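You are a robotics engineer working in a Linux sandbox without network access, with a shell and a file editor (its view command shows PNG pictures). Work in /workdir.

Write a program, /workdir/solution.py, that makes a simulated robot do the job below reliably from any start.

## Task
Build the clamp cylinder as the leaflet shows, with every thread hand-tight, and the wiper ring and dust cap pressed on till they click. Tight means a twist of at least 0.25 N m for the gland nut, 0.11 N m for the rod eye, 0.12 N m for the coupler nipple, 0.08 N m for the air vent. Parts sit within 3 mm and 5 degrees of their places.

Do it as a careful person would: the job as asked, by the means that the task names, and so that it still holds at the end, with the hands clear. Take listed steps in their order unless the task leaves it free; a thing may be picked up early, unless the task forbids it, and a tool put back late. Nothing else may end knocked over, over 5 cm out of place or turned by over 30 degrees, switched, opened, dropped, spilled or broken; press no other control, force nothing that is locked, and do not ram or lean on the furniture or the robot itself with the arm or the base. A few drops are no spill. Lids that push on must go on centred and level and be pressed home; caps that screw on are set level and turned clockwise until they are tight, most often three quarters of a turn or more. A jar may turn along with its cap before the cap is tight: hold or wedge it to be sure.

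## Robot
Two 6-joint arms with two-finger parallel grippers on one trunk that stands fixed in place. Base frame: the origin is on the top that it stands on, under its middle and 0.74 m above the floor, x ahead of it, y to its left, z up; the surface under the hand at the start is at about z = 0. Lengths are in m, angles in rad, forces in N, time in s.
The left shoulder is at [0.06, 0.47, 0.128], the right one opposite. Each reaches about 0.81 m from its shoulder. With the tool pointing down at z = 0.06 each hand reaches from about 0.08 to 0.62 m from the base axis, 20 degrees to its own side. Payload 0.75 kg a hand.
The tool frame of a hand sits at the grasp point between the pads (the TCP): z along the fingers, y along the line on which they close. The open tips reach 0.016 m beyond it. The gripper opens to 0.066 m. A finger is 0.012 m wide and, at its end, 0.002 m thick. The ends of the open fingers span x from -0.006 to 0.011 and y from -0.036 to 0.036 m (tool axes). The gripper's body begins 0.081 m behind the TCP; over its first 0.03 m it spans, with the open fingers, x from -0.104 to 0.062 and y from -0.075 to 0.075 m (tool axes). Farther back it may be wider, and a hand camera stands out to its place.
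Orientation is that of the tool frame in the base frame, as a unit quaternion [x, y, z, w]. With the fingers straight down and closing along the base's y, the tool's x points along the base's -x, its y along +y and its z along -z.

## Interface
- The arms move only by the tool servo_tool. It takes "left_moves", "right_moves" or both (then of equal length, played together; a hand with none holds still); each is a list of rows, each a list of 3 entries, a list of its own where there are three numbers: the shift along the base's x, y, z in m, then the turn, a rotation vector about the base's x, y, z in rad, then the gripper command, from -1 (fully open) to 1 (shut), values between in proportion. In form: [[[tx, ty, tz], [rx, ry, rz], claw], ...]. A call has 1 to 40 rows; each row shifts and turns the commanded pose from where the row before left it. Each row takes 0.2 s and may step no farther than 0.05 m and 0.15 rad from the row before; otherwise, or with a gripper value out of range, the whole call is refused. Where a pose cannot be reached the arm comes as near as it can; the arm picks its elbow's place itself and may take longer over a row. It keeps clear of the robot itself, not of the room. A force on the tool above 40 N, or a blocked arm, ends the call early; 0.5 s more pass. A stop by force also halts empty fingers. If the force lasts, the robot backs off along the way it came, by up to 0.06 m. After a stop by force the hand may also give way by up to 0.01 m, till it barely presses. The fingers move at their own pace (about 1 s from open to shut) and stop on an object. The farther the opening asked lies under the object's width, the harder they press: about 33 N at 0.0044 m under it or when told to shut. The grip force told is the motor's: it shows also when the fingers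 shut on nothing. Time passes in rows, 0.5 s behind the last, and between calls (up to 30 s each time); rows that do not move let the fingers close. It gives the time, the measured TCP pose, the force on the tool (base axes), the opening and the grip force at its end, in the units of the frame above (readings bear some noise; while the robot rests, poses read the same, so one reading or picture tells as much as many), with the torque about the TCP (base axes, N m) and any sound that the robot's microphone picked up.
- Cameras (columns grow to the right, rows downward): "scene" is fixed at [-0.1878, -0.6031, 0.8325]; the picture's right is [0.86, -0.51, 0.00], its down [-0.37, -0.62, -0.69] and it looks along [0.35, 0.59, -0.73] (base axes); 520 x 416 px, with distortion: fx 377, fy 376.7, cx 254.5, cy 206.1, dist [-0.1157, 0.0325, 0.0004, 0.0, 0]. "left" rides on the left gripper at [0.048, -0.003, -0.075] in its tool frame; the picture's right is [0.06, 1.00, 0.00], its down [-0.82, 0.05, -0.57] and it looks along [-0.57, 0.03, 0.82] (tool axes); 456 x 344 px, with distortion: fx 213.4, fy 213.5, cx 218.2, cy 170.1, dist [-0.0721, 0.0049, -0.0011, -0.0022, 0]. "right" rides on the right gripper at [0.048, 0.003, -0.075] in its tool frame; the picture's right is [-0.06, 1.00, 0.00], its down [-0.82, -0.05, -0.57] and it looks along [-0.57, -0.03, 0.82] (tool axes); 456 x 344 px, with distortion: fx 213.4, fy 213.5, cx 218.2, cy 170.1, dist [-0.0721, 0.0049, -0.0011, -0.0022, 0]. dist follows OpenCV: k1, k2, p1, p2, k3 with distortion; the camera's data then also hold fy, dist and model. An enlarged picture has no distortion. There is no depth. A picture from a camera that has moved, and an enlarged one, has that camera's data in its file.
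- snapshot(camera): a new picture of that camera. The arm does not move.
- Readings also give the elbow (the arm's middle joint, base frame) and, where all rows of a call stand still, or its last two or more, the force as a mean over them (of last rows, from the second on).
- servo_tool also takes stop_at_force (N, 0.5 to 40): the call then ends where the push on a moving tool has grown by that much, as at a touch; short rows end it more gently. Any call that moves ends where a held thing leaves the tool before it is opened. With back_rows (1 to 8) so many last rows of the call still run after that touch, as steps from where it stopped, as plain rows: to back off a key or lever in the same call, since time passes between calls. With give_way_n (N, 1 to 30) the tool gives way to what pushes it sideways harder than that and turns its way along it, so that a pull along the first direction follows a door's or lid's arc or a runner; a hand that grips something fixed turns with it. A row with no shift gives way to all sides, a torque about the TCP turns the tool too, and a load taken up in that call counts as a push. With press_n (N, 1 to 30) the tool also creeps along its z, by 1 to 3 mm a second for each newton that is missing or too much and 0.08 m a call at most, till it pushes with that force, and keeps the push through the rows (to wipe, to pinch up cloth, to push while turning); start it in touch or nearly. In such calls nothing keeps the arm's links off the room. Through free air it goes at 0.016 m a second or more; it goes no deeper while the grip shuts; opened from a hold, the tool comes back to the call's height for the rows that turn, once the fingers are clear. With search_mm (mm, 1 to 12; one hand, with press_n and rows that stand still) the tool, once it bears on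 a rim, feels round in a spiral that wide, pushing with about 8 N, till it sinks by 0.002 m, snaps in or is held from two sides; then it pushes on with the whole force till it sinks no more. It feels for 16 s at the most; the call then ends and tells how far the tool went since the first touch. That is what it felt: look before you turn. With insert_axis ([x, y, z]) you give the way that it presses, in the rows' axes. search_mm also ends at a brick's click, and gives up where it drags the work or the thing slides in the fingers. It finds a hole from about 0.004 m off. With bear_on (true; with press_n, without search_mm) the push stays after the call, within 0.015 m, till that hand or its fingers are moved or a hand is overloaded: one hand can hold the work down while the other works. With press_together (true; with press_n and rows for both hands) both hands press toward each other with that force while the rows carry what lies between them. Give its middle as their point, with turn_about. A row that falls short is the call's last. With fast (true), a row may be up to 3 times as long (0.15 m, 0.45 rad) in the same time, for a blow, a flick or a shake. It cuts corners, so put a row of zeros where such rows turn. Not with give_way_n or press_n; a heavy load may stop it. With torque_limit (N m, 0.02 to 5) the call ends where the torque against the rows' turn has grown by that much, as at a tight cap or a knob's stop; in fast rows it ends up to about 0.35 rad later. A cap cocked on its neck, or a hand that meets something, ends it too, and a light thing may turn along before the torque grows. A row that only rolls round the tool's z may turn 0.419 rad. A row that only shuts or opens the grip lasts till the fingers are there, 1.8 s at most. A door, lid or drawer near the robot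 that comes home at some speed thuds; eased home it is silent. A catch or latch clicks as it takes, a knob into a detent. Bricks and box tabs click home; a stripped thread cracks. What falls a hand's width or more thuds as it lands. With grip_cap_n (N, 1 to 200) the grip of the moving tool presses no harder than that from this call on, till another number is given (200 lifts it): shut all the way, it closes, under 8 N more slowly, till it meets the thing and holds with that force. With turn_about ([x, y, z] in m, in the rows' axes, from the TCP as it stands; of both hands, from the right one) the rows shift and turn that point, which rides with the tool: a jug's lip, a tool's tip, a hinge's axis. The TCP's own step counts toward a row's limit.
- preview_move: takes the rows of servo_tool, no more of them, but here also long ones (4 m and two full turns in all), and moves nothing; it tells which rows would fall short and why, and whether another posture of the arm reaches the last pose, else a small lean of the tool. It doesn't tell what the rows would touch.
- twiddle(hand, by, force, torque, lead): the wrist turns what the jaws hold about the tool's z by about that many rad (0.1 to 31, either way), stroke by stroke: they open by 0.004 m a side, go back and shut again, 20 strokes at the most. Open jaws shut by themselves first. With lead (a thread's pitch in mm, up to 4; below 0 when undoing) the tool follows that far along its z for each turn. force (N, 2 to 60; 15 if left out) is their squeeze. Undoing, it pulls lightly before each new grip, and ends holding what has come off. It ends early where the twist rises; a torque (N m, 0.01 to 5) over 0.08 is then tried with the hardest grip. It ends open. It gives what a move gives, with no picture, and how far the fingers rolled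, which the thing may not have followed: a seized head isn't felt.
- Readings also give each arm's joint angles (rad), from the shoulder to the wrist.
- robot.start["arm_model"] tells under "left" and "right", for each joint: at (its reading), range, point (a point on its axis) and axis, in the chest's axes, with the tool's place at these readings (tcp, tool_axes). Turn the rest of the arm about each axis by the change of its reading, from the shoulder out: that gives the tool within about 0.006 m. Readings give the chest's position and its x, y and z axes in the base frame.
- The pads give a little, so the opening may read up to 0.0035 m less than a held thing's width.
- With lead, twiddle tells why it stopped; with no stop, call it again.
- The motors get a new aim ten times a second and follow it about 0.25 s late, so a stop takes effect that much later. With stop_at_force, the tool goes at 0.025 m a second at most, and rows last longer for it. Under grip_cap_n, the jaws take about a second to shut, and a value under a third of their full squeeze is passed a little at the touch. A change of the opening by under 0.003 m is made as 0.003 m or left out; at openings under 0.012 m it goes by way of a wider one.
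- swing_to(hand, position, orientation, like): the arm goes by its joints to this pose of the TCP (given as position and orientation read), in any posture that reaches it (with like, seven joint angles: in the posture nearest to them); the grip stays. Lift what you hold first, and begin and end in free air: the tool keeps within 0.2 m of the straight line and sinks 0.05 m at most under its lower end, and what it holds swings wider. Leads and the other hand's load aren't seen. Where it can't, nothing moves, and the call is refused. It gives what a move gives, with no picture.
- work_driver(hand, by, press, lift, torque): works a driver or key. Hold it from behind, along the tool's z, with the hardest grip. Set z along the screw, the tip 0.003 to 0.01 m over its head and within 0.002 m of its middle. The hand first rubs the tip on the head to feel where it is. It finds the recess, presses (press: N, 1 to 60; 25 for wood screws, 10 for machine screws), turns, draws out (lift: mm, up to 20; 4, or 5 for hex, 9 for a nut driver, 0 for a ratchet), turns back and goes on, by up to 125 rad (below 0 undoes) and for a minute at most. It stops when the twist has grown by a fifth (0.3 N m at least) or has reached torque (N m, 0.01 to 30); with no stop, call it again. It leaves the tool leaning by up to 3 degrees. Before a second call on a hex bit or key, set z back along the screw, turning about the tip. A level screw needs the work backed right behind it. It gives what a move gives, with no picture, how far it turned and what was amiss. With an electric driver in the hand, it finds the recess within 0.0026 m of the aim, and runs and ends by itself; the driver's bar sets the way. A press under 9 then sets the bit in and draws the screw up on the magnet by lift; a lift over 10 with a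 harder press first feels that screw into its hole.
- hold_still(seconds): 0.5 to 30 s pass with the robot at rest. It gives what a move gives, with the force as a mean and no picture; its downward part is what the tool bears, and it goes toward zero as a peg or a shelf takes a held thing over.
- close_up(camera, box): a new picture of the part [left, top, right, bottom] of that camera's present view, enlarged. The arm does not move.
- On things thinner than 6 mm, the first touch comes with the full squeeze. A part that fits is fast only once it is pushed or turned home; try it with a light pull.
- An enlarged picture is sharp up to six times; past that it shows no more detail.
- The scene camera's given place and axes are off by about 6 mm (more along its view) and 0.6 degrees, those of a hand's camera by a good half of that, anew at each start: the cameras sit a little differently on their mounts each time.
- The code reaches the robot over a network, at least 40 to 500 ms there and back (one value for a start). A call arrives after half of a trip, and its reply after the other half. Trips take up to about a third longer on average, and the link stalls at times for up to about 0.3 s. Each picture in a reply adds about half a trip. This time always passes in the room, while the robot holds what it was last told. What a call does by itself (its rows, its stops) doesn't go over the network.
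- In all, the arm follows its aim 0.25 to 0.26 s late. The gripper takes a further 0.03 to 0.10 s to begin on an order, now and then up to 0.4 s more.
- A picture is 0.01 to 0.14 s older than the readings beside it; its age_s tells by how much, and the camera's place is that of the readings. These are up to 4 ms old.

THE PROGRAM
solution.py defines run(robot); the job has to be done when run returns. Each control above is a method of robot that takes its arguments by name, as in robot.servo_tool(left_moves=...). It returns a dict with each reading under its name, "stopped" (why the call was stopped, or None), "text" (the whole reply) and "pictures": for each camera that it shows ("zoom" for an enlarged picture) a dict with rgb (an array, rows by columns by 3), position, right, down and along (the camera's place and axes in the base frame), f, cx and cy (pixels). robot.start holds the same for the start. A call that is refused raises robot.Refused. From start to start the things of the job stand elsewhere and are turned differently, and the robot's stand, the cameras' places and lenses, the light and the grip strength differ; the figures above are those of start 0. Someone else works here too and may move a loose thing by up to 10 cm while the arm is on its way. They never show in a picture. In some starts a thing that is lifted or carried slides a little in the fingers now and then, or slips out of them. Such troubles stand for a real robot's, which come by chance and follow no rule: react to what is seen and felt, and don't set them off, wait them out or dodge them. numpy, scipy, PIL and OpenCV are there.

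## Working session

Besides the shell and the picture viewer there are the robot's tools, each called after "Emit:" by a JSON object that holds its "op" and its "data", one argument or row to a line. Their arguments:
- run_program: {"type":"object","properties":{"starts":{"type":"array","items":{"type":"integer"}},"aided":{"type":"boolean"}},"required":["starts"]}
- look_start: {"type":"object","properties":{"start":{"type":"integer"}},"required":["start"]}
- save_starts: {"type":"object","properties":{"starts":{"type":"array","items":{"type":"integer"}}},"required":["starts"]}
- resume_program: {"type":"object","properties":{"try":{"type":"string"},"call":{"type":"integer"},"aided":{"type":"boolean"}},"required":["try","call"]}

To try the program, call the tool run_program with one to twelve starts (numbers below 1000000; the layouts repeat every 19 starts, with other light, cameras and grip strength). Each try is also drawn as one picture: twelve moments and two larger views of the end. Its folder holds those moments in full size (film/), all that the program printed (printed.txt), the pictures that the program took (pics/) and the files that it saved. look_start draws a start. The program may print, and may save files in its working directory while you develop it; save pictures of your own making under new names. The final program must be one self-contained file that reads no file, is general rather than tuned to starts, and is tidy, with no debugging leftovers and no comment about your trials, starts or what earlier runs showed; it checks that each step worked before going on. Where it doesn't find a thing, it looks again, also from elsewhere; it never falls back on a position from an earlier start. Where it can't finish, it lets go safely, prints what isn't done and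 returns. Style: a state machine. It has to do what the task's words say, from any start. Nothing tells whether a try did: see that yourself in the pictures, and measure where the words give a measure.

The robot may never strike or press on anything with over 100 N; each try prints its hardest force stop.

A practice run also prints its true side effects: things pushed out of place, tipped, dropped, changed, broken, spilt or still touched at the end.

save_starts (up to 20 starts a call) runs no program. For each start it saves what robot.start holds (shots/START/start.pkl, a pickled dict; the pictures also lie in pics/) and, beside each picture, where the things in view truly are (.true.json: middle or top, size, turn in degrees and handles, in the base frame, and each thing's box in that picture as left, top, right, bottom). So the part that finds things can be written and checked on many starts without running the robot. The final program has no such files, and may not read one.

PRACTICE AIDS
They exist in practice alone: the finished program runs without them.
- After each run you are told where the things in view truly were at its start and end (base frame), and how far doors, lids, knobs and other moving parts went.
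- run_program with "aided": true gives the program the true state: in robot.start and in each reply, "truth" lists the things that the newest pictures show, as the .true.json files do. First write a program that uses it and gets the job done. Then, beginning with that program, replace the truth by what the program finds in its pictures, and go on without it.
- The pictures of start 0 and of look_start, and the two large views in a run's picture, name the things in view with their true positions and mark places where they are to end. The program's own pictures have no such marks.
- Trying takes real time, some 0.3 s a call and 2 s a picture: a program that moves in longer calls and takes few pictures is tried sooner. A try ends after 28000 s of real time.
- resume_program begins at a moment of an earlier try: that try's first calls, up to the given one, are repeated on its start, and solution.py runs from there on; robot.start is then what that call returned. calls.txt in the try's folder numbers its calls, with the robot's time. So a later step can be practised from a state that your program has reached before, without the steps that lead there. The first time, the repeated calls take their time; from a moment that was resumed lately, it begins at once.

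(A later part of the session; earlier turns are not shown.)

```bash
cd /workdir; ls; wc -l src/*.py; cat solution.py; cat build.py; cat dev/wrapper.py
```

```text
build.py
dev
mont.py
pics
runs
shots
solution.py
src
start0
  104 src/10_maths.py
  155 src/20_solids.py
   82 src/30_shapes.py
  308 src/40_arm.py
  192 src/50_view.py
   63 src/55_calib.py
  180 src/60_things.py
  352 src/65_world.py
  248 src/70_plan.py
  368 src/80_job.py
 2052 total
import sys; sys.path.insert(0,'/workdir/dev')
from drive import *
def run(robot): drive(robot,'053_start92/546',stop=lambda j,n:n=='choose' and j.todo[0].name=='stop tube')
import glob,sys
s='\n\n'.join(open(f).read() for f in sorted(glob.glob('/workdir/src/*.py')))
open('/workdir/dev/sol.py','w').write(s)
if 'final' in sys.argv: open('/workdir/solution.py','w').write(s)
import sys; sys.path.insert(0,'/workdir/dev')
from drive import *
def run(robot): drive(robot)
```

```bash
cd /workdir; cat src/80_job.py
```

```text
# ---------------------------------------------------------------- the job

class Job:
    """The state machine.  A state is a method that returns the next state."""

    PATIENCE = 20       # grasps and troubles with one part before giving up
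    HOVER = 36 * MM     # from this far above a grasp, the open hand can turn freely

    def __init__(self, robot):
        self.world = World(robot)
        self.planner = Planner(self.world)
        self.todo = list(self.world.parts)
        self.arm, self.part, self.grasp, self.yaw = self.world.arms[0], self.todo[0], None, 0.0
        self.mounts = False     # whether the present grasp is meant to mount the part
        self.levels = []        # the part's height each time the hand had it in its place
        self.fast = False       # whether the part has clicked or become tight
        self.efforts = self.tries = 0

    def run(self, state=None):
        state = state or self.survey
        while state:
            try:
                state = state()
            except Trouble as trouble:
                print(f"{state.__name__}: {trouble}")
                self.efforts += 1
                state = self.recover if self.efforts < self.PATIENCE + 4 else \
                    None if state == self.stop else self.stop
        print("Not done: " + ", ".join(map(str, self.todo)) if self.todo else "The cylinder is built.")

    @property
    def height(self):
        """How high the foot of the part is above the table."""
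        return self.part.pose[2, 3]

    @property
    def skew(self):
        """How far the rod eye has to turn clockwise to lie along the body; 0 for other parts."""
        angle = heading((inverse(self.world.base.pose) @ self.part.pose)[:3, 0])
        return (angle + 0.05) % PI - 0.05 if self.part.flats == 2 else 0

    # states

    def survey(self):
        self.world.survey()
        for thing in self.world.things:
            if thing.trust <= SURE:
                self.world.find(thing)
        return self.choose

    def choose(self):
        """Finds the next part and plans how to take it."""
        if not self.todo or self.efforts >= self.PATIENCE:
            return self.stop
        self.efforts += 1
        self.part, self.fast, self.levels, self.tries = self.todo[0], False, [], 0
        self.locate(self.world.base)
        self.locate(self.part)
        self.grasp, self.mounts = self.planner.plan(self.part)
        if self.grasp is None:
            self.part.lose()
            raise Trouble(f"no way to take the {self.part}")
        self.arm, self.part = self.grasp.arm, self.grasp.part
        return self.pick

    def pick(self):
        world, arm, part, grasp = self.world, self.arm, self.part, self.grasp
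        self.planner.failed.append(grasp.tool)
        arm.aim_gap(grasp.gap)
        world.reach(arm, raised(grasp.tool, grasp.rise))
        self.look_at(part)
        moved = difference(part.pose, grasp.pose)
        if norm(moved[:3]) > 8 * MM or abs(moved[5]) > 0.2:
            self.planner.failed.pop()
            return self.choose
        self.grasp = Grasp(arm, part, part.pose, grasp.yaw + moved[5], grasp.lean, grasp.turn, grasp.off)
        self.grip(self.grasp)
        self.moved(arm.lift(40 * MM))
        self.look_at_load()
        self.planner.failed.pop()
        return self.insert if self.mounts else self.set_down

    def set_down(self):
        """Puts the part on the table for another grasp, turned if need be."""
        world, planner, arm, part = self.world, self.planner, self.arm, self.part
        _, cell, yaw = planner.stopover(self.grasp, part.local, planner.fitters(part))
        if cell is None:        # it goes back where it was
            planner.failed.append(self.grasp.tool)
            self.grasp.turn, cell, yaw = 0.0, carry(self.grasp.pose, part.centre), self.grasp.yaw
        world.reach(arm, raised(planner.laying(self.grasp, part.local, cell, yaw), 25 * MM))
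        self.look_at_load()
        goal = planner.laying(self.grasp, part.local, cell, yaw)
        planner.failed.append(goal)
        self.descend(goal, (12 * MM, 5 * MM))
        arm.settle(raised(goal, 4 * MM), aside=3 * MM)
        stalls = 0
        while arm.tool[2, 3] > goal[2, 3] - 0.5 * MM and stalls <= (arm.tool[2, 3] > goal[2, 3] + 1.5 * MM):
            before = arm.tool
            self.moved(arm.line(raised(before, -2 * MM)))
            stalls += arm.tool[2, 3] > before[2, 3] - 0.5 * MM
        part.put_at(part.levelled(part.pose))
        planner.carried += [] if self.grasp.turn else [part]
        arm.set_gap(self.grasp.width + 16 * MM)
        self.moved(arm.lift(Grasp(arm, part, part.pose, yaw, self.grasp.lean - self.grasp.turn).rise))
        self.look_at(part)
        planner.failed.pop()
        return self.choose

    def insert(self):
        """Brings the part over its place and lowers it past the rims on its way."""
        world, arm, part = self.world, self.arm, self.part
        self.locate(world.base)
        ease, self.yaw = self.planner.mounting(arm, part, part.local)
        if ease == -np.inf:
            return self.set_down
        world.reach(arm, self.aim(part.rims[0] + 12 * MM))
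        self.look_at_load()
        self.look_at(world.base)
        world.link.clicked = False
        for rim in part.rims:
            if self.height > rim + 2 * MM:
                self.lower(rim + 4 * MM)
                arm.settle(self.aim(rim + 4 * MM), ahead=part.local[2, 3])
            if not self.lower(max(rim - 5 * MM, part.entry)) and self.height > rim - 1.5 * MM:
                arm.press(10, search_mm=4)
                arm.relax()
                if self.height > rim - 1.5 * MM:
                    raise Trouble(f"the {part} catches on its way")
        self.lower(part.entry)
        self.levels = [self.height]
        wobbles = norm(carry(part.local, [0 * Z, Z * part.waist])[:, :2], axis=1).max() > 2.5 * MM
        return self.let_go if part.torque and wobbles else self.fasten

    def fasten(self):
        if self.part.torque:
            return self.align if self.fast else self.screw
        return self.press if self.part.push or self.part.clicks or len(self.levels) > 1 else self.let_go

    def press(self):
        """Pushes the held part home, as hard as the fingers hold it.  One in the barrel is wriggled."""
        options = {"search_mm": 4} if self.part.sinks else {}
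        self.push(20 if self.part.clicks else min(5 + 5 * len(self.levels), 25), **options)
        return self.let_go

    def tamp(self):
        """Pushes a part that is not home yet from above, with the finger tips."""
        arm, part = self.arm, self.part
        grasp = self.planner.seated(arm, part)
        top = raised(grasp.tool, part.size[2] - part.waist + part.depth)
        self.hover(grasp)
        arm.set_gap(part.tips)
        self.descend(top, [5 * MM])
        if not arm.settle(raised(top, 3 * MM), MM):
            raise Trouble(f"the hand cannot get at the {part}")
        self.levels.append(self.height)
        self.push(30)
        if part.clicks:
            self.judge(self.world.link.clicked)
        self.world.base.put_at(self.world.base.pose)
        self.moved(arm.lift(20 * MM))
        arm.set_gap(part.width + 8 * MM)
        return self.check

    def screw(self):
        """One stroke of the hand: brisk while the seat is far, slow near it, and at last by feel.

        It presses where the thread has yet to catch, and where the rod would turn along.
        """
        arm, part = self.arm, self.part
        start, stop = arm.q[5], None
        end = start + self.planner.free_roll(arm, arm.q, 1) - 0.15
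        near = start + (self.height - part.seat - 1.2 * MM) / part.pitch * 2 * PI
        pressed = part.push or self.height > self.levels[0] - part.pitch
        while arm.q[5] < end - 0.1 and not stop:
            brisk = arm.q[5] < near - 0.3
            angle = (min(near, end) if brisk else end) - arm.q[5]
            options = {"press_n": max(3, part.push * (0.5 if brisk else 0.8))} if pressed else {}
            sink = 0 if pressed else angle / 2 / PI * part.pitch
            stop = arm.roll(angle, 0.14 if brisk else 0.06, sink, torque_limit=0.08 + part.torque / 2, **options)
        self.efforts += (arm.q[5] - start) / 2 / PI * part.pitch / (1.5 * MM)
        if stop and "torque" not in stop:
            raise Trouble(stop)
        if stop or part.push and arm.q[5] > near:
            self.judge(self.tighten())
        if pressed:
            arm.relax()
        return self.align if self.fast else self.let_go

    def align(self):
        """Turns the eye, and the rod with it, on until it lies along the body."""
        angle = min(self.skew, self.planner.free_roll(self.arm, self.arm.q, 1))
        if angle > 0.02:
            self.moved(self.arm.roll(angle, 0.1))
        return self.let_go

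    def let_go(self):
        arm, part, base = self.arm, self.part, self.world.base
        part.put_on(base, frame(part.port + Z * self.height, (inverse(base.pose) @ part.pose)[:3, :3]))
        base.put_at(base.pose)      # a new spot, since it may have slid
        arm.set_gap(part.width + (16 if part.flats else 8) * MM)
        self.moved(arm.lift(self.HOVER))
        return self.check

    def check(self):
        """Looks whether the part is home.  If it may not be, the hand first turns back for a new grip."""
        world, arm, part = self.world, self.arm, self.part
        self.locate(world.base)
        self.hover(self.planner.seated(arm, part, part.torque and (not self.fast or self.skew > 0.05)))
        base_shows = world.measure(arm, world.base)
        if not world.measure_mounted(arm, part):
            missing = part if base_shows else world.base
            if missing is not part or not (part.sinks and self.levels):
                missing.lose()
                raise Trouble(f"the {missing} is not in its place")
            part.local = frame(Z * part.seat)
        self.fast |= part.clicks and world.link.clicked
        if self.height > part.seat + part.play:
            self.fast = False
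        elif self.skew < 0.05 and (self.fast or not (part.torque or part.clicks)):
            self.todo.pop(0)
            self.efforts, self.planner = 0, Planner(world)
            return self.choose
        self.efforts += 0.2 if part.torque else 2
        if self.efforts >= self.PATIENCE:
            return self.stop
        engaged = part.push or self.height < part.entry + 2 * MM
        return self.tamp if part.tips and engaged else self.regrip

    def regrip(self):
        """Takes the part anew where it sits."""
        grasp = self.planner.seated(self.arm, self.part)
        self.hover(grasp)
        self.grip(grasp)
        self.levels.append(self.height)
        return self.fasten

    def recover(self):
        """Frees the hand after a trouble and sees what has become of the part."""
        world, arm = self.world, self.arm
        part = world.load(arm)
        if part and self.levels:
            return self.let_go
        if part and world.base.pose is not None:
            x, y, z = carry(inverse(world.base.pose), part.pose[:3, 3]) - part.port
            if np.hypot(x, y) < 5 * MM and z < (part.rims[0] if arm.gap < 5 * MM else part.entry + 2 * MM):
                self.levels = [self.height]
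                return self.let_go
            if np.hypot(x, y) < 15 * MM and arm.gap > 5 * MM:
                self.moved(arm.lift(max(part.rims[0] - z, 0) + 5 * MM))
        if part and arm.gap > 5 * MM:
            self.moved(arm.lift(15 * MM))
            return self.insert if self.mounts and self.efforts % 4 and self.efforts < self.PATIENCE \
                else self.set_down
        if part:
            part.lose()
        arm.set_gap(arm.gap + 16 * MM * (arm.claw > 0))
        self.moved(arm.lift(30 * MM))
        return self.check if self.part in self.todo and self.part.parent is world.base else self.choose

    def stop(self):
        """Puts down what the hand still holds, and takes the hand clear."""
        arm, part = self.arm, self.world.load(self.arm)
        if part:
            arm.line(raised(arm.tool, -carry(part.pose, part.points)[:, 2].min()), stop_at_force=12)
            part.put_at(part.pose)
            arm.set_gap(OPEN)
            arm.lift(50 * MM)
        self.world.park(arm)

    # what the states share

    def moved(self, stop):
        if stop:
            raise Trouble(stop)

    def locate(self, thing):
        if thing.pose is None and not self.world.find(thing):
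            self.efforts += 3
            if thing is self.part:      # it may have fallen into its place
                thing.put_on(self.world.base, frame(thing.port + Z * thing.entry))
            raise Trouble(f"the {thing} is nowhere to be seen")

    def look_at(self, thing):
        if not self.world.measure(self.arm, thing):
            thing.lose()
            raise Trouble(f"the {thing} is not where it was")

    def look_at_load(self):
        if self.arm.gap < 5 * MM:
            raise Trouble(f"the {self.part} is not in the fingers")
        if not self.world.measure_held(self.arm, self.part):
            self.mounts = False

    def hover(self, grasp):
        """Brings the hand over a grasp, by a mere turn where that will do."""
        arm, goal = self.arm, raised(grasp.tool, self.HOVER)
        angle = arm.solve(grasp.tool)[5] - arm.q[5]
        free = self.planner.free_roll(arm, arm.q, np.sign(angle))
        if norm((arm.tool - goal)[:3, 3]) > 12 * MM or abs(angle) > free + 0.2:
            self.world.reach(arm, goal)
        elif abs(angle) > 0.15:
            self.moved(arm.roll(angle, 0.4))

    def descend(self, goal, heights):
        """Lowers the hand in stages to some heights above a pose."""
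        for height in heights:
            for _ in range(2):
                self.moved(self.arm.line(raised(goal, height)))
                if self.arm.tool[2, 3] < goal[2, 3] + height + 8 * MM:
                    break
            else:
                raise Trouble("something is in the hand's way")

    def grip(self, grasp):
        arm, part = self.arm, self.part
        above = arm.tool[2, 3] - grasp.tool[2, 3]
        self.descend(grasp.tool, [height for height in (14 * MM, 5 * MM) if height < above])
        aside = 1.2 * MM if part.torque and stands(part.pose) or part.parent else 2 * MM
        if not arm.settle(grasp.tool, aside, 1.2 * MM if grasp.tool[2, 3] < 22 * MM else aside):
            raise Trouble(f"the hand cannot get at the {part}")
        arm.set_gap(0, grip_cap_n=part.squeeze)
        if abs(arm.gap - grasp.width + 1.5 * MM) > 5 * MM:
            raise Trouble(f"the fingers did not close on the {part}")
        local = inverse(arm.tool) @ part.pose
        part.put_on(arm, frame(-Y * np.mean(part.between_pads(local))) @ local)

    def aim(self, height):
        return self.planner.over_port(self.part, self.part.local, self.yaw, height)

    def lower(self, height):
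        """Lowers the held part in short stages; tells whether it got that far."""
        stalls = 0
        while self.height > height + 1.2 * MM and stalls < 2:
            before = self.height
            way = min(before - height, 14 * MM)
            self.moved(self.arm.line(self.aim(before - way), 4 * MM))
            stalls = stalls + 1 if before - self.height < 0.3 * way else 0
        return stalls < 2

    def judge(self, fast):
        """Takes in how a full effort ended.  After many at its seat, a part is as fast as it gets."""
        self.tries += self.levels[-1] < self.part.seat + (2 if self.part.clicks else 1) * MM
        self.fast = fast or self.tries > 3
        if self.fast and not fast:
            print(f"The {self.part} is at its seat, but it is not sure to be fast.")

    def push(self, most, **options):
        """Pushes harder and harder, up to some force or until it clicks."""
        for force in range(10, most + 1, 5):
            stop = self.arm.press(force, **options)
            if self.part.clicks and self.world.link.clicked or stop and not options:
                break
        self.arm.relax()

    def tighten(self):
        """Turns on in small steps, to well over the twist asked if the fingers hold; tells if it is tight."""
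        arm, part, twists = self.arm, self.part, [0.0]
        for push in np.linspace(1, 1.4, 13) * part.push:
            if arm.roll(0.02, 0.1, **({"press_n": push} if push else {})):
                break
            twists.append(arm.twist)
            if min(twists[-2] + 0.08, twists[-1]) > 1.7 * part.torque + WRIST_FRICTION + 0.04:
                break
        return np.convolve(twists, [0.5, 0.5]).max() > 1.3 * part.torque + WRIST_FRICTION


def run(robot):
    Job(robot).run()
```

```bash
cd /workdir; cat src/65_world.py src/70_plan.py
```

```text
# ---------------------------------------------------------------- the table and all on it

# How high, and how near to its shoulder, the hand may go on its way across the table.
LEVELS = [(height, 1) for height in (0, 0.07, 0.1, 0.13, 0.16, 0.19, 0.23, 0.3)] + [(0.3, 0.36), (1, 1)]


class World:
    """Knows where things are, looks for them, and moves the arms among them."""

    def __init__(self, robot):
        self.link = Link(robot)
        self.arms = [Arm(self.link, side) for side in ("left", "right")]
        self.base, self.parts = Thing("cylinder body", "grey"), parts_in_order()
        self.things = [self.base, Thing("fitting holder", "wood")] + self.parts
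        self.fixed = [(TRUNK, np.eye(4))] + [
            (ARM_FOOT, frame(arm.shoulder * [1, 1, 0])) for arm in self.arms]
        self.leaflet = []       # its body, once it is found
        self.sightings, self.working = [], None

    def bodies(self, without=()):
        """All that is known to stand about, the arms and what they hold left out."""
        return self.fixed + self.leaflet + [thing.body for thing in self.things if thing.pose is not None
                                            and thing not in without and thing.parent not in self.arms]

    def near(self, view, thing, place):
        """The bodies that may hide a thing at some place from a view."""
        load = self.load(view.arm)
        found = [load.body] if load not in (None, thing) else []
        sight = np.linspace(place, view.pose[:3, 3], 15)
        for body in self.bodies([thing]):
            if clearance(sight, [body], 1.0) < thing.size.max() / 2 + 15 * MM:
                found.append(body)
        return found

    def lost(self):
        return [thing for thing in self.things if thing.spot is thing.parent is None]

    # looking

    def snapshot(self, arm):
        return View(self.link.call("snapshot", camera=arm.side)["pictures"][arm.side], arm)

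    def close_up(self, arm, points, margin):
        """An enlarged view of some points and a margin around them."""
        lens = arm.lens
        seen = carry(inverse(arm.tool @ arm.mount), points)
        slopes = seen[:, :2] / np.maximum(seen[:, 2:], 0.02)
        slopes = slopes * (1 + lens["dist"][0] * np.minimum((slopes ** 2).sum(1, keepdims=True), 2))
        pixels = slopes * lens["f"] + [lens["cx"], lens["cy"]]
        size = np.array(np.shape(lens["rgb"])[1::-1])
        span = np.ptp(pixels, axis=0) + 2 * margin * lens["f"] / max(seen[:, 2].mean(), 0.02)
        half = size / 2 * np.clip((span / size).max(), 1 / 6, 0.95)
        middle = np.clip((pixels.min(0) + pixels.max(0)) / 2, half, size - half)
        corners = [int(round(value)) for value in np.r_[middle - half, middle + half]]
        return View(self.link.call("close_up", camera=arm.side, box=corners)["pictures"]["zoom"], arm)

    def spread(self, arm):
        """How far a resting thing may seem to be from level and from the table."""
        count = len({tuple(s.q) for s in self.sightings if s.arm is arm})
        height, tilt = (1 * MM, 0.01) if count > 4 else (8 * MM, 0.05)
        return [5 * MM, 5 * MM, height, tilt, tilt, 0.15]

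    def note(self, thing, fit):
        """Takes in a fit of a thing on the table."""
        pose = thing.levelled(fit.pose)
        doubt = 4 * MM + 5 * self.spread(fit.view.arm)[2]
        if thing.spot is None or norm(pose[:3, 3] - thing.pose[:3, 3]) > doubt \
                or norm(difference(pose, thing.pose)[3:]) > 0.3:
            thing.put_at(pose)
            thing.trust = 0.0
        thing.trust = max(thing.trust, fit.quality)
        if fit.score > 0.3:
            self.sightings.append(Sighting(fit, thing.spot))

    def inspect(self, arm):
        """Takes a picture, follows the known things in it and looks for the lost ones."""
        view = self.snapshot(arm)
        table = cv2.morphologyEx((view.tint("table") > 0.7).astype(np.uint8), cv2.MORPH_OPEN,
                                 np.ones((7, 7), np.uint8))
        if not table.any():
            return view
        todo = cv2.fillConvexPoly(0 * table, cv2.convexHull(cv2.findNonZero(table)), 1) > 0
        held = [thing.body for thing in self.things if thing.parent is arm]
        robot = view.fingers() + held + self.fixed + arm.bodies(view.q)[3:]
        todo &= ~grown(view.cover(robot), 5) & ~grown(view.cover(self.leaflet), 2)
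        noted = []
        for tint in TINTS:
            queue = blobs(todo & (view.tint(tint) > 0.5))
            while queue:
                pixels = queue.pop(0)
                mask = np.zeros_like(todo)
                mask[pixels[:, 1], pixels[:, 0]] = True
                if table[grown(mask, 7) & ~grown(mask, 3)].mean() < 0.3 \
                        or np.percentile(view.tint(tint)[mask], 80) < 0.9:
                    continue
                thing, fit = self.identify(view, tint, pixels, noted)
                if thing:
                    noted.append(thing)
                    self.note(thing, fit)
                    todo &= ~grown(view.cover([(thing.shape, fit.pose)]), 2)
                    queue += blobs(mask & todo)
        calibrate(self.arms, self.sightings, 5)
        return view

    def identify(self, view, tint, pixels, noted):
        """Which thing a patch of some tint shows, and its fit."""
        centre, reach = pixels.mean(0), np.ptp(pixels, axis=0).max() / 3 + 3
        spread, likely = self.spread(view.arm), []
        place = view.on_level(centre, 0.02)
        if unit(view.pose[:3, 3] - place)[2] < 0.6:
            return None, None
        for thing in self.things:
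            if thing.tint == tint and thing not in noted and thing.parent is None:
                area = view.cover([(thing.shape, next(thing.ways_to_rest(view, centre)))]).sum()
                if (0.15 if thing.clarity[0] < 0.7 else 0.3) < len(pixels) / max(area, 1) < 3:
                    likely.append(thing)
        for thing in likely:
            if thing.trust > SURE:
                shift = view.on_level(centre, thing.middle[2]) - thing.middle
                if norm(shift) < 5 * spread[2] + thing.size.max() / 2:
                    fit = match(view, thing, [frame(shift) @ thing.pose, thing.pose], reach, spread,
                                self.near(view, thing, thing.middle))
                    if fit and fit.quality > 0.62:
                        return thing, fit
        if all(thing.trust > SURE for thing in likely):
            return None, None
        close = self.close_up(view.arm, view.on_level(pixels, 0.02), 15 * MM)
        best, least = (None, None), 0.7
        for thing in likely:
            fit = match(close, thing, thing.ways_to_rest(view, centre), reach * close.f / view.f, spread,
                        self.near(close, thing, place))
            if fit:
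                unhidden = len(close.outline(thing.shape, fit.pose)[0])
                fit.quality *= min(1, fit.count / max(100, 0.8 * unhidden)) ** 0.5
                if fit.quality > least:
                    least = fit.quality
                    best = (thing, fit) if fit.quality > min(thing.trust, SURE) else (None, None)
        return best

    def measure(self, arm, thing):
        """Takes a close look at a thing on the table; tells whether it is still there."""
        view = self.close_up(arm, carry(thing.pose, thing.points), 8 * MM)
        guesses = [thing.pose @ twist for twist in thing.twists]
        fit = match(view, thing, guesses, 6 * MM / view.pixel_size(thing.middle), self.spread(arm),
                    self.near(view, thing, thing.middle), [thing.pose])
        if fit is None or fit.quality < 0.55:
            return False
        self.note(thing, fit)
        calibrate(self.arms, self.sightings)
        return True

    def measure_held(self, arm, part):
        """Finds how a part sits in the fingers, where it may have slid; tells whether it shows."""
        view = self.close_up(arm, carry(part.pose, part.points), 10 * MM)
        slides = sorted(grid((0, 4, -4), (0, 4, 8, -4), (0, 0.3, -0.3)), key=lambda s: norm(s * [1, 1, 25]))
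        guesses = [view.tool @ frame([x * MM, 0, TIP + z * MM], rot(Y * turn)) @ frame(-Z * TIP)
                   @ part.local @ twist for x, z, turn in slides for twist in part.twists]
        fit = best_fit(view, part.shape, guesses, [2 * MM, MM, 2 * MM, 0.03, 0.1, 0.1],
                       self.near(view, part, part.middle), view.tool[:3, :3])
        if fit.score > 0.25:
            part.local = inverse(view.tool) @ fit.pose
        return fit.score > 0.25

    def measure_mounted(self, arm, part):
        """Finds how high a part sits, near its seat or else anywhere on its way; tells whether it shows."""
        height, yaw = part.local[2, 3], heading(part.local[:3, 0])
        turns = sorted(np.arange(-PI, PI, PI / 24), key=abs)[:48 // part.flats if part.flats else 1]
        middle = max(height, part.entry) + 5 * MM
        least = 0.55 * part.clarity.min()
        for heights, least in ((np.r_[height, np.arange(part.seat, middle, 4 * MM)], least),
                               (np.arange(middle, part.rims[0], 4 * MM), max(least, 0.45))):
            guesses = [self.base.pose @ frame(part.port + Z * height, rot(Z * (yaw + turn)))
                       for turn in turns for height in heights]
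            if not guesses:
                break
            view = self.close_up(arm, np.vstack([carry(pose, part.points) for pose in guesses]), 8 * MM)
            fit = best_fit(view, part.shape, guesses, [MM, MM, 3 * MM, 0.02, 0.02, 0.2],
                           self.near(view, part, part.middle))
            if fit.score > least:
                part.local = inverse(self.base.pose) @ fit.pose
                return True
        return False

    def locate_leaflet(self, views):
        """Finds the leaflet as the patch of its size where no view shows the table."""
        xs, ys = np.arange(-0.1, 0.9, 4 * MM), np.arange(-0.75, 0.75, 4 * MM)
        cells = grid(xs, ys, [0.0])
        bare, shown = np.zeros(len(cells)), np.zeros(len(cells), bool)
        for view in views:
            pixels = view.project(cells)
            inside = view.contains(pixels) & (unit(view.pose[:3, 3] - cells)[:, 2] > 0.4)
            u, v = pixels[inside].round().astype(int).T
            bare[inside] += view.tint("table")[v, u] > 0.7
            shown[inside] |= ~grown(view.cover(view.fingers()), 5)[v, u]
        bare = np.minimum(bare / 2, 1).reshape(len(xs), -1).astype(np.float32)
        offsets, best = square(0.26, 65), (-np.inf, None)
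        for yaw in np.radians(np.arange(-130, -49, 2)):
            x, y = (offsets @ rot(Z * yaw)[:2, :2]).T
            foot = (abs(x) < 0.21) & (abs(y) < 0.096)
            rim = (abs(x) < 0.24) & (abs(y + 0.05) < 0.076) & ~foot
            kernel = (rim / rim.sum() - 4 * foot / foot.sum()).reshape(131, 131)
            merit = cv2.filter2D(bare, -1, kernel.astype(np.float32), borderType=cv2.BORDER_CONSTANT)
            if merit.max() > best[0]:
                best = merit.max(), frame(cells[merit.argmax()], rot(Z * yaw))
        self.leaflet = [(SHAPES["leaflet"], best[1])]

    def survey(self):
        """Looks over the whole table with both hands, which also calibrates them."""
        for arm in self.arms:
            arm.follow(arm.paced([arm.q, arm.aloft(arm.q[0], 0.28), arm.aloft(0, 0.25)], FAST))
        cells, views = self.table_cells(), []
        for arm in self.arms:
            wanted = np.where(cells[:, 1] * np.sign(arm.shoulder[1]) > -0.1, 1, 0.15)
            tour = list(itertools.islice(self.outlooks(arm, cells, wanted), 9))
            while tour:
                self.go(arm, tour.pop(np.argmin([abs(q - arm.q).max() for q in tour])))
                views.append(self.inspect(arm))
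        calibrate(self.arms, self.sightings, 5)
        self.locate_leaflet(views)

    def find(self, thing):
        """Looks for a lost or doubtful thing, first around where it was last seen, then everywhere."""
        cells = self.table_cells()
        last = thing.middle if thing.spot else np.zeros(3) if thing.last_seen is None else thing.last_seen
        nearby = np.exp(-(norm((cells - last)[:, :2], axis=1) / 0.15) ** 2)
        for wanted, count in ((nearby, 3), (np.ones(len(cells)), 9)):
            for arm in sorted(self.arms, key=lambda arm: norm(arm.shoulder - last)):
                for q in itertools.islice(self.outlooks(arm, cells, wanted), count):
                    self.go(arm, q)
                    self.inspect(arm)
                    if thing.trust > SURE:
                        return True
        return thing.pose is not None

    def table_cells(self):
        cells = grid(np.arange(-0.06, 0.54, 0.03), np.arange(-0.57, 0.58, 0.03), [0.005])
        return cells[~hidden(cells, Z, [(shape, pose) for shape, pose in self.fixed[1:]])]

    def outlooks(self, arm, cells, wanted):
        """High postures, each chosen to show much of what the earlier ones did not."""
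        view = View(arm.lens, arm)
        free, options, chosen = ~grown(view.cover(view.fingers()), 15), [], []
        screens, inward = self.bodies(), -np.sign(arm.shoulder[1])
        for waist, radius, yaw, tilt in grid(np.radians(np.arange(-15, 80, 15)), (0.2, 0.28, 0.36, 0.44),
                                             np.radians(np.arange(-150, 151, 30)), (-0.35, 0, 0.3)):
            view.q = arm.aloft(waist * inward, radius, yaw, tilt)
            if view.q is None or arm.room(view.q, PALM_SKIN, [WALLS]) < 0.02 \
                    or clearance(carry(view.tool, PALM_SKIN), self.fixed, 0.06) < 0.05:
                continue
            pixels, eye = view.project(cells), view.pose[:3, 3]
            shown = view.contains(pixels, 25) & (unit(eye - cells)[:, 2] > 0.75)
            shown[shown] = free[tuple(pixels[shown, ::-1].astype(int).T)]
            options.append((view.q, eye, shown))
        while options:
            q = chosen[-1] if chosen else arm.q
            merits = [(wanted[shown] ** 2).sum() / (1 + 0.1 * abs(option - q).max())
                      * (1 + 0.4 * min([1.5] + [abs(option - old)[3:].max() for old in chosen]))
                      for option, _, shown in options]
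            q, eye, shown = options.pop(np.argmax(merits))
            shown[shown] = ~hidden(cells[shown], eye, screens)
            wanted = np.where(shown, 0.4 * wanted, wanted)
            chosen.append(q)
            yield q

    # moving

    def load(self, arm):
        return next((thing for thing in self.things if thing.parent is arm), None)

    def obstacles(self, arm, without=()):
        others = [body for other in self.arms if other is not arm for body in other.bodies(other.q)]
        return self.bodies(without) + others + [WALLS]

    def room(self, arm, q, obstacles):
        """How much room the arm and its load have at a posture, up to 3 cm."""
        points, load = hand_skin(arm.gap), self.load(arm)
        if load:
            points = np.vstack([points, carry(load.local, load.points)])
< truncated lines 279-316 >
...              options[len(up), len(down), count] = length(up + corners + down[::-1]), up, corners, down
        for cost, up, corners, down in sorted(options.values(), key=lambda option: option[0]):
            if cost >= best[0]:
                break
            across = [q for a, b in zip(corners, corners[1:])
                      for q in np.linspace(a, b, 3 + int(abs(b - a) @ [25, 25, 25, 10, 10, 6]))[1:]]
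            least = min(2 * MM, ends - 1.5 * MM)
            if all(room(q) > least for q in up + down) and all(
                    room(q) > max(least, 0.03 - (best[0] - cost) / 150) for q in corners[1:] + across[::4] + across):
                cost += 150 * (0.03 - min(map(room, across)))
                cost += 1000 * max(0, min(8 * MM, ends) - min(map(room, up + across + down)))
                best = min(best, (cost, up + across[:-1] + down[::-1]), key=lambda option: option[0])
        if best[1] is None:
            raise Trouble("no free way for the arm")
        return best[1]

    def go(self, arm, goal):
        """Moves through free air to a posture, once the other arm is out of the way."""
        if self.working not in (None, arm):
            self.park(self.working)
        self.working = arm
        for _ in range(3):
            stop = arm.follow(arm.paced(self.route(arm, goal), FAST))
            if stop:
                raise Trouble(stop)
            if norm(difference(arm.tool, arm.tool_at(goal)) * [1, 1, 1, .2, .2, .2]) < 0.025:
                return
        raise Trouble(f"the {arm.side} arm did not get there")

    def reach(self, arm, pose):
        q = arm.solve(pose, 0.03)
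        if q is None:
            raise Trouble(f"out of the {arm.side} arm's reach")
        self.go(arm, q)

    def park(self, arm):
        self.go(arm, arm.aloft(0, 0.25))
# ---------------------------------------------------------------- planning

YAWS = np.arange(24) * PI / 12
LEANS = (-0.6, -0.3, 0, 0.3)


def stands(pose):
    return pose[2, 2] > 0.9


class Grasp:
    """A way for an arm to take a part at some pose.

    The hand has a yaw and a lean, and leans back by turn before it sets the part down.
    It holds the part at its waist or middle, or off that along the part's axis.
    """

    def __init__(self, arm, part, pose, yaw, lean=0.0, turn=0.0, off=0.0):
        self.arm, self.part, self.pose = arm, part, pose
        self.yaw, self.lean, self.turn, self.off = yaw, lean, turn, off
        rotation = pointing(yaw, lean)
        sideways = abs(rotation[:, 1] @ pose[:3, 2]) < 0.5
        at_waist = stands(pose) or part.flats and sideways
        middle = carry(pose, Z * off + (Z * part.waist if at_waist and not off else part.centre))
        aside = 0.7 * MM if part.torque and stands(pose) else 2.5 * MM
        tool = frame(middle - rotation @ [aside, 0, TIP - part.depth], rotation)
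        self.tool = raised(tool, max(0, 1.5 * MM - carry(tool, FINGER_SKINS[0])[:, 2].min()))
        self.local = inverse(self.tool) @ pose
        top = carry(pose, part.points)[:, 2].max()
        self.rise = max(40 * MM, top + TIP + 8 * MM - self.tool[2, 3])
        self.width = 2 * np.abs(part.between_pads(self.local)).max()
        self.gap, self.ease = OPEN, -np.inf


def holding(local, yaw, lean, axis):
    """The hand's rotation, near some yaw and lean, that puts the held part's axis along axis."""
    rotation = pointing(yaw, lean)
    return aligning(rotation @ local[:3, 2], axis) @ rotation


class Planner:
    """Chooses arms, grasps and stopovers on the table."""

    def __init__(self, world):
        self.world = world
        self.failed = []        # poses of the hand at which something went wrong
        self.carried = []       # the parts that have been moved without being turned

    def obstacles(self, without):
        return self.world.bodies(without) + [WALLS]

    def ease(self, arm, tool, heights, gap, obstacles):
        """How easily the hand passes some heights above a pose: at best 1, and -inf if it can't."""
        postures = [arm.solve(raised(tool, height)) for height in heights]
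        if any(q is None for q in postures) or np.ptp(postures, axis=0).max() > 1:
            return -np.inf
        points, room = hand_skin(gap), 2 * carry(tool, PALM_SKIN)[:, 2].min()
        for q in postures:
            room = min(room, arm.room(q, points, obstacles))
            if room < 0:
                return -np.inf
        failures = sum(norm(difference(tool, old) * [9, 9, 9, 1, 1, 1]) < 0.5 for old in self.failed)
        return min(room / 0.008 - 0.5, 0.9 + room / 0.3) - max(map(arm.strain, postures)) - 0.5 * failures

    def grasp(self, arm, part, pose, leans=(0,), turn=0.0):
        """The easiest grasp of a part at some pose that is square to it."""
        if abs(pose[2, 2]) < 0.9:
            yaws = heading(-pose[:3, 2]) + np.arange(1 if turn else 4) * PI / 2
        elif part.flats:
            yaws = heading(pose[:3, 0]) + np.arange(part.flats) * 2 * PI / part.flats
        else:
            yaws = YAWS
        return self.easiest([Grasp(arm, part, pose, yaw, lean, turn) for yaw in yaws for lean in leans])

    def easiest(self, grasps, spares=(20 * MM, 10 * MM)):
        """The easiest of some grasps of a part, with the opening that it needs."""
        part = grasps[0].part
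        obstacles = self.obstacles([part])
        for grasp in grasps:
            if grasp.width > 60 * MM or grasp.arm.solve(grasp.tool) is None \
                    or clearance(carry(grasp.tool, PALM_SKIN), [(part.shape, grasp.pose)]) < 2 * MM:
                continue
            for spare in spares:
                gap = min(grasp.width + spare, OPEN)
                ease = self.ease(grasp.arm, grasp.tool, np.linspace(0, grasp.rise, 3), gap, obstacles)
                ease -= 30 * (20 * MM - spare)
                if ease > grasp.ease:
                    grasp.ease, grasp.gap = ease, gap
                if ease > 0.6:
                    break
            grasp.ease -= 0.4 * abs(grasp.lean) * (not grasp.turn) + 0.5 * abs(grasp.local[1, 2])
        return max(grasps, key=lambda grasp: grasp.ease)

    def turning(self, arm, part, pose):
        return self.grasp(arm, part, pose, [0.87], PI / 2)

    # mounting

    def assembly(self):
        base = self.world.base
        return [base] + [part for part in self.world.parts if part.parent is base]

    def over_port(self, part, local, yaw, height):
        """The tool's pose that holds a part upright, its foot at some height on its way."""
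        rotation = holding(local, yaw, 0, Z)
        foot = carry(self.world.base.pose, part.port + Z * height)
        return frame(foot - rotation @ local[:3, 3], rotation)

    def mounting(self, arm, part, local):
        """The ease and the yaw of the best way down; a thread starts where the hand can turn far."""
        obstacles, options = self.obstacles(self.assembly()), []
        heights = np.linspace(0, part.rims[0] + 10 * MM - part.entry, 3)
        for yaw in YAWS:
            tool = self.over_port(part, local, yaw, part.entry)
            ease = self.ease(arm, tool, heights, part.width, obstacles)
            if part.torque and ease > -np.inf:
                ease += 0.15 * (self.free_roll(arm, arm.solve(tool), 1) - 5)
            options.append((ease, yaw))
        return max(options)

    def seated(self, arm, part, turning=False):
        """The grasp of a part in its place that is nearest at hand, or that can turn it farthest.

        A hexagon is taken off its flats only where there is little room to turn.
        """
        obstacles, place, options = self.obstacles(self.assembly()), part.pose[:3, 3], []
        place = place + Z * part.sinks * max(0, BARREL_TOP + MM + part.depth - part.waist - place[2])
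        for step in range(0, 24, 12 if part.flats == 2 else 1):
            yaw = heading(part.pose[:3, 0]) + YAWS[step]
            grasp = Grasp(arm, part, frame(place, rot(Z * yaw)), yaw)
            q = arm.solve(grasp.tool)
            if q is not None and arm.room(q, hand_skin(part.width + 16 * MM), obstacles) > 0:
                merit = 0 if turning else -1.2 * abs(q[5] - arm.q[5])
                if turning or part.flats == 6:
                    merit += self.free_roll(arm, q, 1) * (0.6 if step * part.flats % 24 else 1)
                options.append((merit, yaw, grasp))
        if not options:
            raise Trouble(f"the {part} is out of reach in its place")
        return max(options)[2]

    def free_roll(self, arm, q, way):
        """How far the hand can turn from a posture, clockwise (1) or back (-1)."""
        obstacles, points, tool = self.obstacles(self.assembly()), hand_skin(OPEN), arm.tool_at(q)
        limit, angle = (2.8 if way > 0 else 2.95) - way * q[5], 0.1
        while angle < limit + 0.05:
            spare = clearance(carry(tool @ spin(way * angle), points), obstacles, 0.06) - 5 * MM
            if spare < 0:
                break
            angle += max(0.05, spare / 0.125)
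        return max(0, min(angle - 0.05, limit))

    # stopovers

    def free_cells(self, part, arms):
        """Places on the table with room around them that suit the arms, the best first."""
        cells = grid(np.arange(-0.01, 0.5, 0.015), np.arange(-0.5, 0.5, 0.015), [0.01])
        room = gaps(cells, self.obstacles([part])) - part.size[:2].max() / 2
        merit = np.minimum(room, 0.06) - 0.04 * norm(cells - part.middle, axis=1)
        merit -= 0.3 * np.maximum(0.13 - cells[:, 0], 0)        # the table's edge is behind
        for arm in arms:
            reach = norm((cells - arm.shoulder)[:, :2], axis=1)
            merit -= 0.2 * np.maximum(abs(reach - 0.34) - 0.07, 0) + (reach > 0.57)
        merit[room < 12 * MM] = -1
        while merit.max() > -0.5:
            cell = cells[merit.argmax()]
            merit[norm(cells - cell, axis=1) < 0.04] = -1
            yield cell

    def laying(self, grasp, local, cell, yaw):
        """The tool's pose that sets a part down at a cell."""
        part, lean, was = grasp.part, grasp.lean - grasp.turn, angle_between(grasp.pose[:3, 2], Z)
        if grasp.turn:      # a squat part need not be quite upright
            tilt = PI / 2 if was > 2.7 else 0.15 * (part.size[2] < part.size[0])
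            level = -rot(Z * yaw) @ X
        else:               # as it was, or at a better tilt near that
            tilt = next(tilt for tilt in abs(part.tilts) if abs(tilt - was) < 0.24)
            level = unit(pointing(yaw, lean) @ local[:3, 2] * [1, 1, 0])
        tool = frame(rotation=holding(local, yaw, lean, np.cos(tilt) * Z + np.sin(tilt) * level))
        shift = cell - carry(tool @ local, part.centre)
        shift[2] = -carry(tool @ local, part.points)[:, 2].min()
        return frame(shift) @ tool

    def outlook(self, part, pose, fitters):
        """How near a part at some pose is to being mounted; each stopover costs 1."""
        if stands(pose):
            return max([-2] + [min(self.grasp(arm, part, pose).ease, ease) for arm, ease in fitters.items()])
        return max(self.turning(arm, part, pose).ease - (1 if arm in fitters else 1.3)
                   for arm in self.world.arms) - (pose[2, 2] < -0.9)

    def stopover(self, grasp, local, fitters):
        """The merit, cell and hand's yaw of the best place to set a part down for another grasp."""
        arm, part = grasp.arm, grasp.part
        obstacles, best = self.obstacles([part]), (-np.inf, None, None)
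        lists = [self.free_cells(part, {arm, other}) for other in self.world.arms
                 if other in fitters or other is arm]
        cells = (cell for pair in itertools.zip_longest(*lists) for cell in pair if cell is not None)
        for count, cell in enumerate(itertools.islice(cells, 16)):
            options = []
            for yaw in YAWS[::2]:
                tool = self.laying(grasp, local, cell, yaw)
                ease = self.ease(arm, tool, (0, 0.02, 0.05), grasp.width + 16 * MM, obstacles)
                if ease > -np.inf and clearance(carry(tool @ local, part.points), obstacles) > 10 * MM:
                    options.append((ease, yaw, tool @ local))
            options.sort(key=lambda option: -option[0])
            for ease, yaw, laid in options[:1] if options and stands(options[0][2]) else options:
                merit = 0.5 * ease + self.outlook(part, laid, fitters) - 0.02 * count
                if merit > best[0]:
                    best = merit, cell, yaw
            if best[0] > 1.2 - 0.1 * count:
                break
        return best

    def fitters(self, part):
        """The arms that can mount a part, and how easily."""
        local = Grasp(None, part, np.eye(4), 0).local
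        eases = {arm: self.mounting(arm, part, local)[0] for arm in self.world.arms}
        return {arm: ease for arm, ease in eases.items() if ease > max(eases.values()) - 0.5}

    def plan(self, part):
        """The next grasp for a part, if there is any, and whether it is the one that mounts it."""
        fitters, pose, options = self.fitters(part), part.pose, [(-np.inf, None, False)]
        if not fitters:
            raise Trouble(f"no arm can reach the place of the {part}")
        for arm in fitters if stands(pose) else []:
            grasp = self.grasp(arm, part, pose)
            options.append((1.5 * min(grasp.ease, fitters[arm]) + 1, grasp, True))
        for turn, arm in itertools.product([False] if stands(pose) else [True, False], self.world.arms):
            if max(option[0] for option in options) > 1.2 - (not turn and not stands(pose)):
                break
            grasp = self.turning(arm, part, pose) if turn else self.grasp(arm, part, pose, LEANS)
            if grasp.ease > -np.inf:
                merit = self.stopover(grasp, grasp.local, fitters)[0] + grasp.ease - 1
                options.append((merit - (0 if turn else 0.5 * self.carried.count(part)), grasp, False))
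        _, grasp, mounts = max(options, key=lambda option: option[0])
        return grasp or self.freeing(part), mounts

    def freeing(self, part):
        """A grasp for a cornered part: askew or by an end, or else of a loose part beside it."""
        pose, arms = part.pose, self.world.arms
        offs = np.array([0, -0.33, 0.33] if abs(pose[2, 2]) < 0.9 else [0]) * part.size[2]
        ways = grid(heading(pose[:3, 2]) + YAWS, (-0.6, -0.3, 0, 0.4, 0.8), [0], offs)
        grasp = self.easiest([Grasp(arm, part, pose, *way) for arm in arms for way in ways], [8 * MM])
        near = [other for other in self.world.parts if other.spot and other not in [part, *self.carried]
                and norm((other.middle - part.middle)[:2]) < 45 * MM + other.size.max()]
        for other in near if grasp.ease < -0.5 else []:
            options = [self.grasp(arm, other, other.pose, LEANS) for arm in arms]
            grasp = max([grasp] + options, key=lambda grasp: grasp.ease)
        return grasp if grasp.ease > -np.inf else None
```

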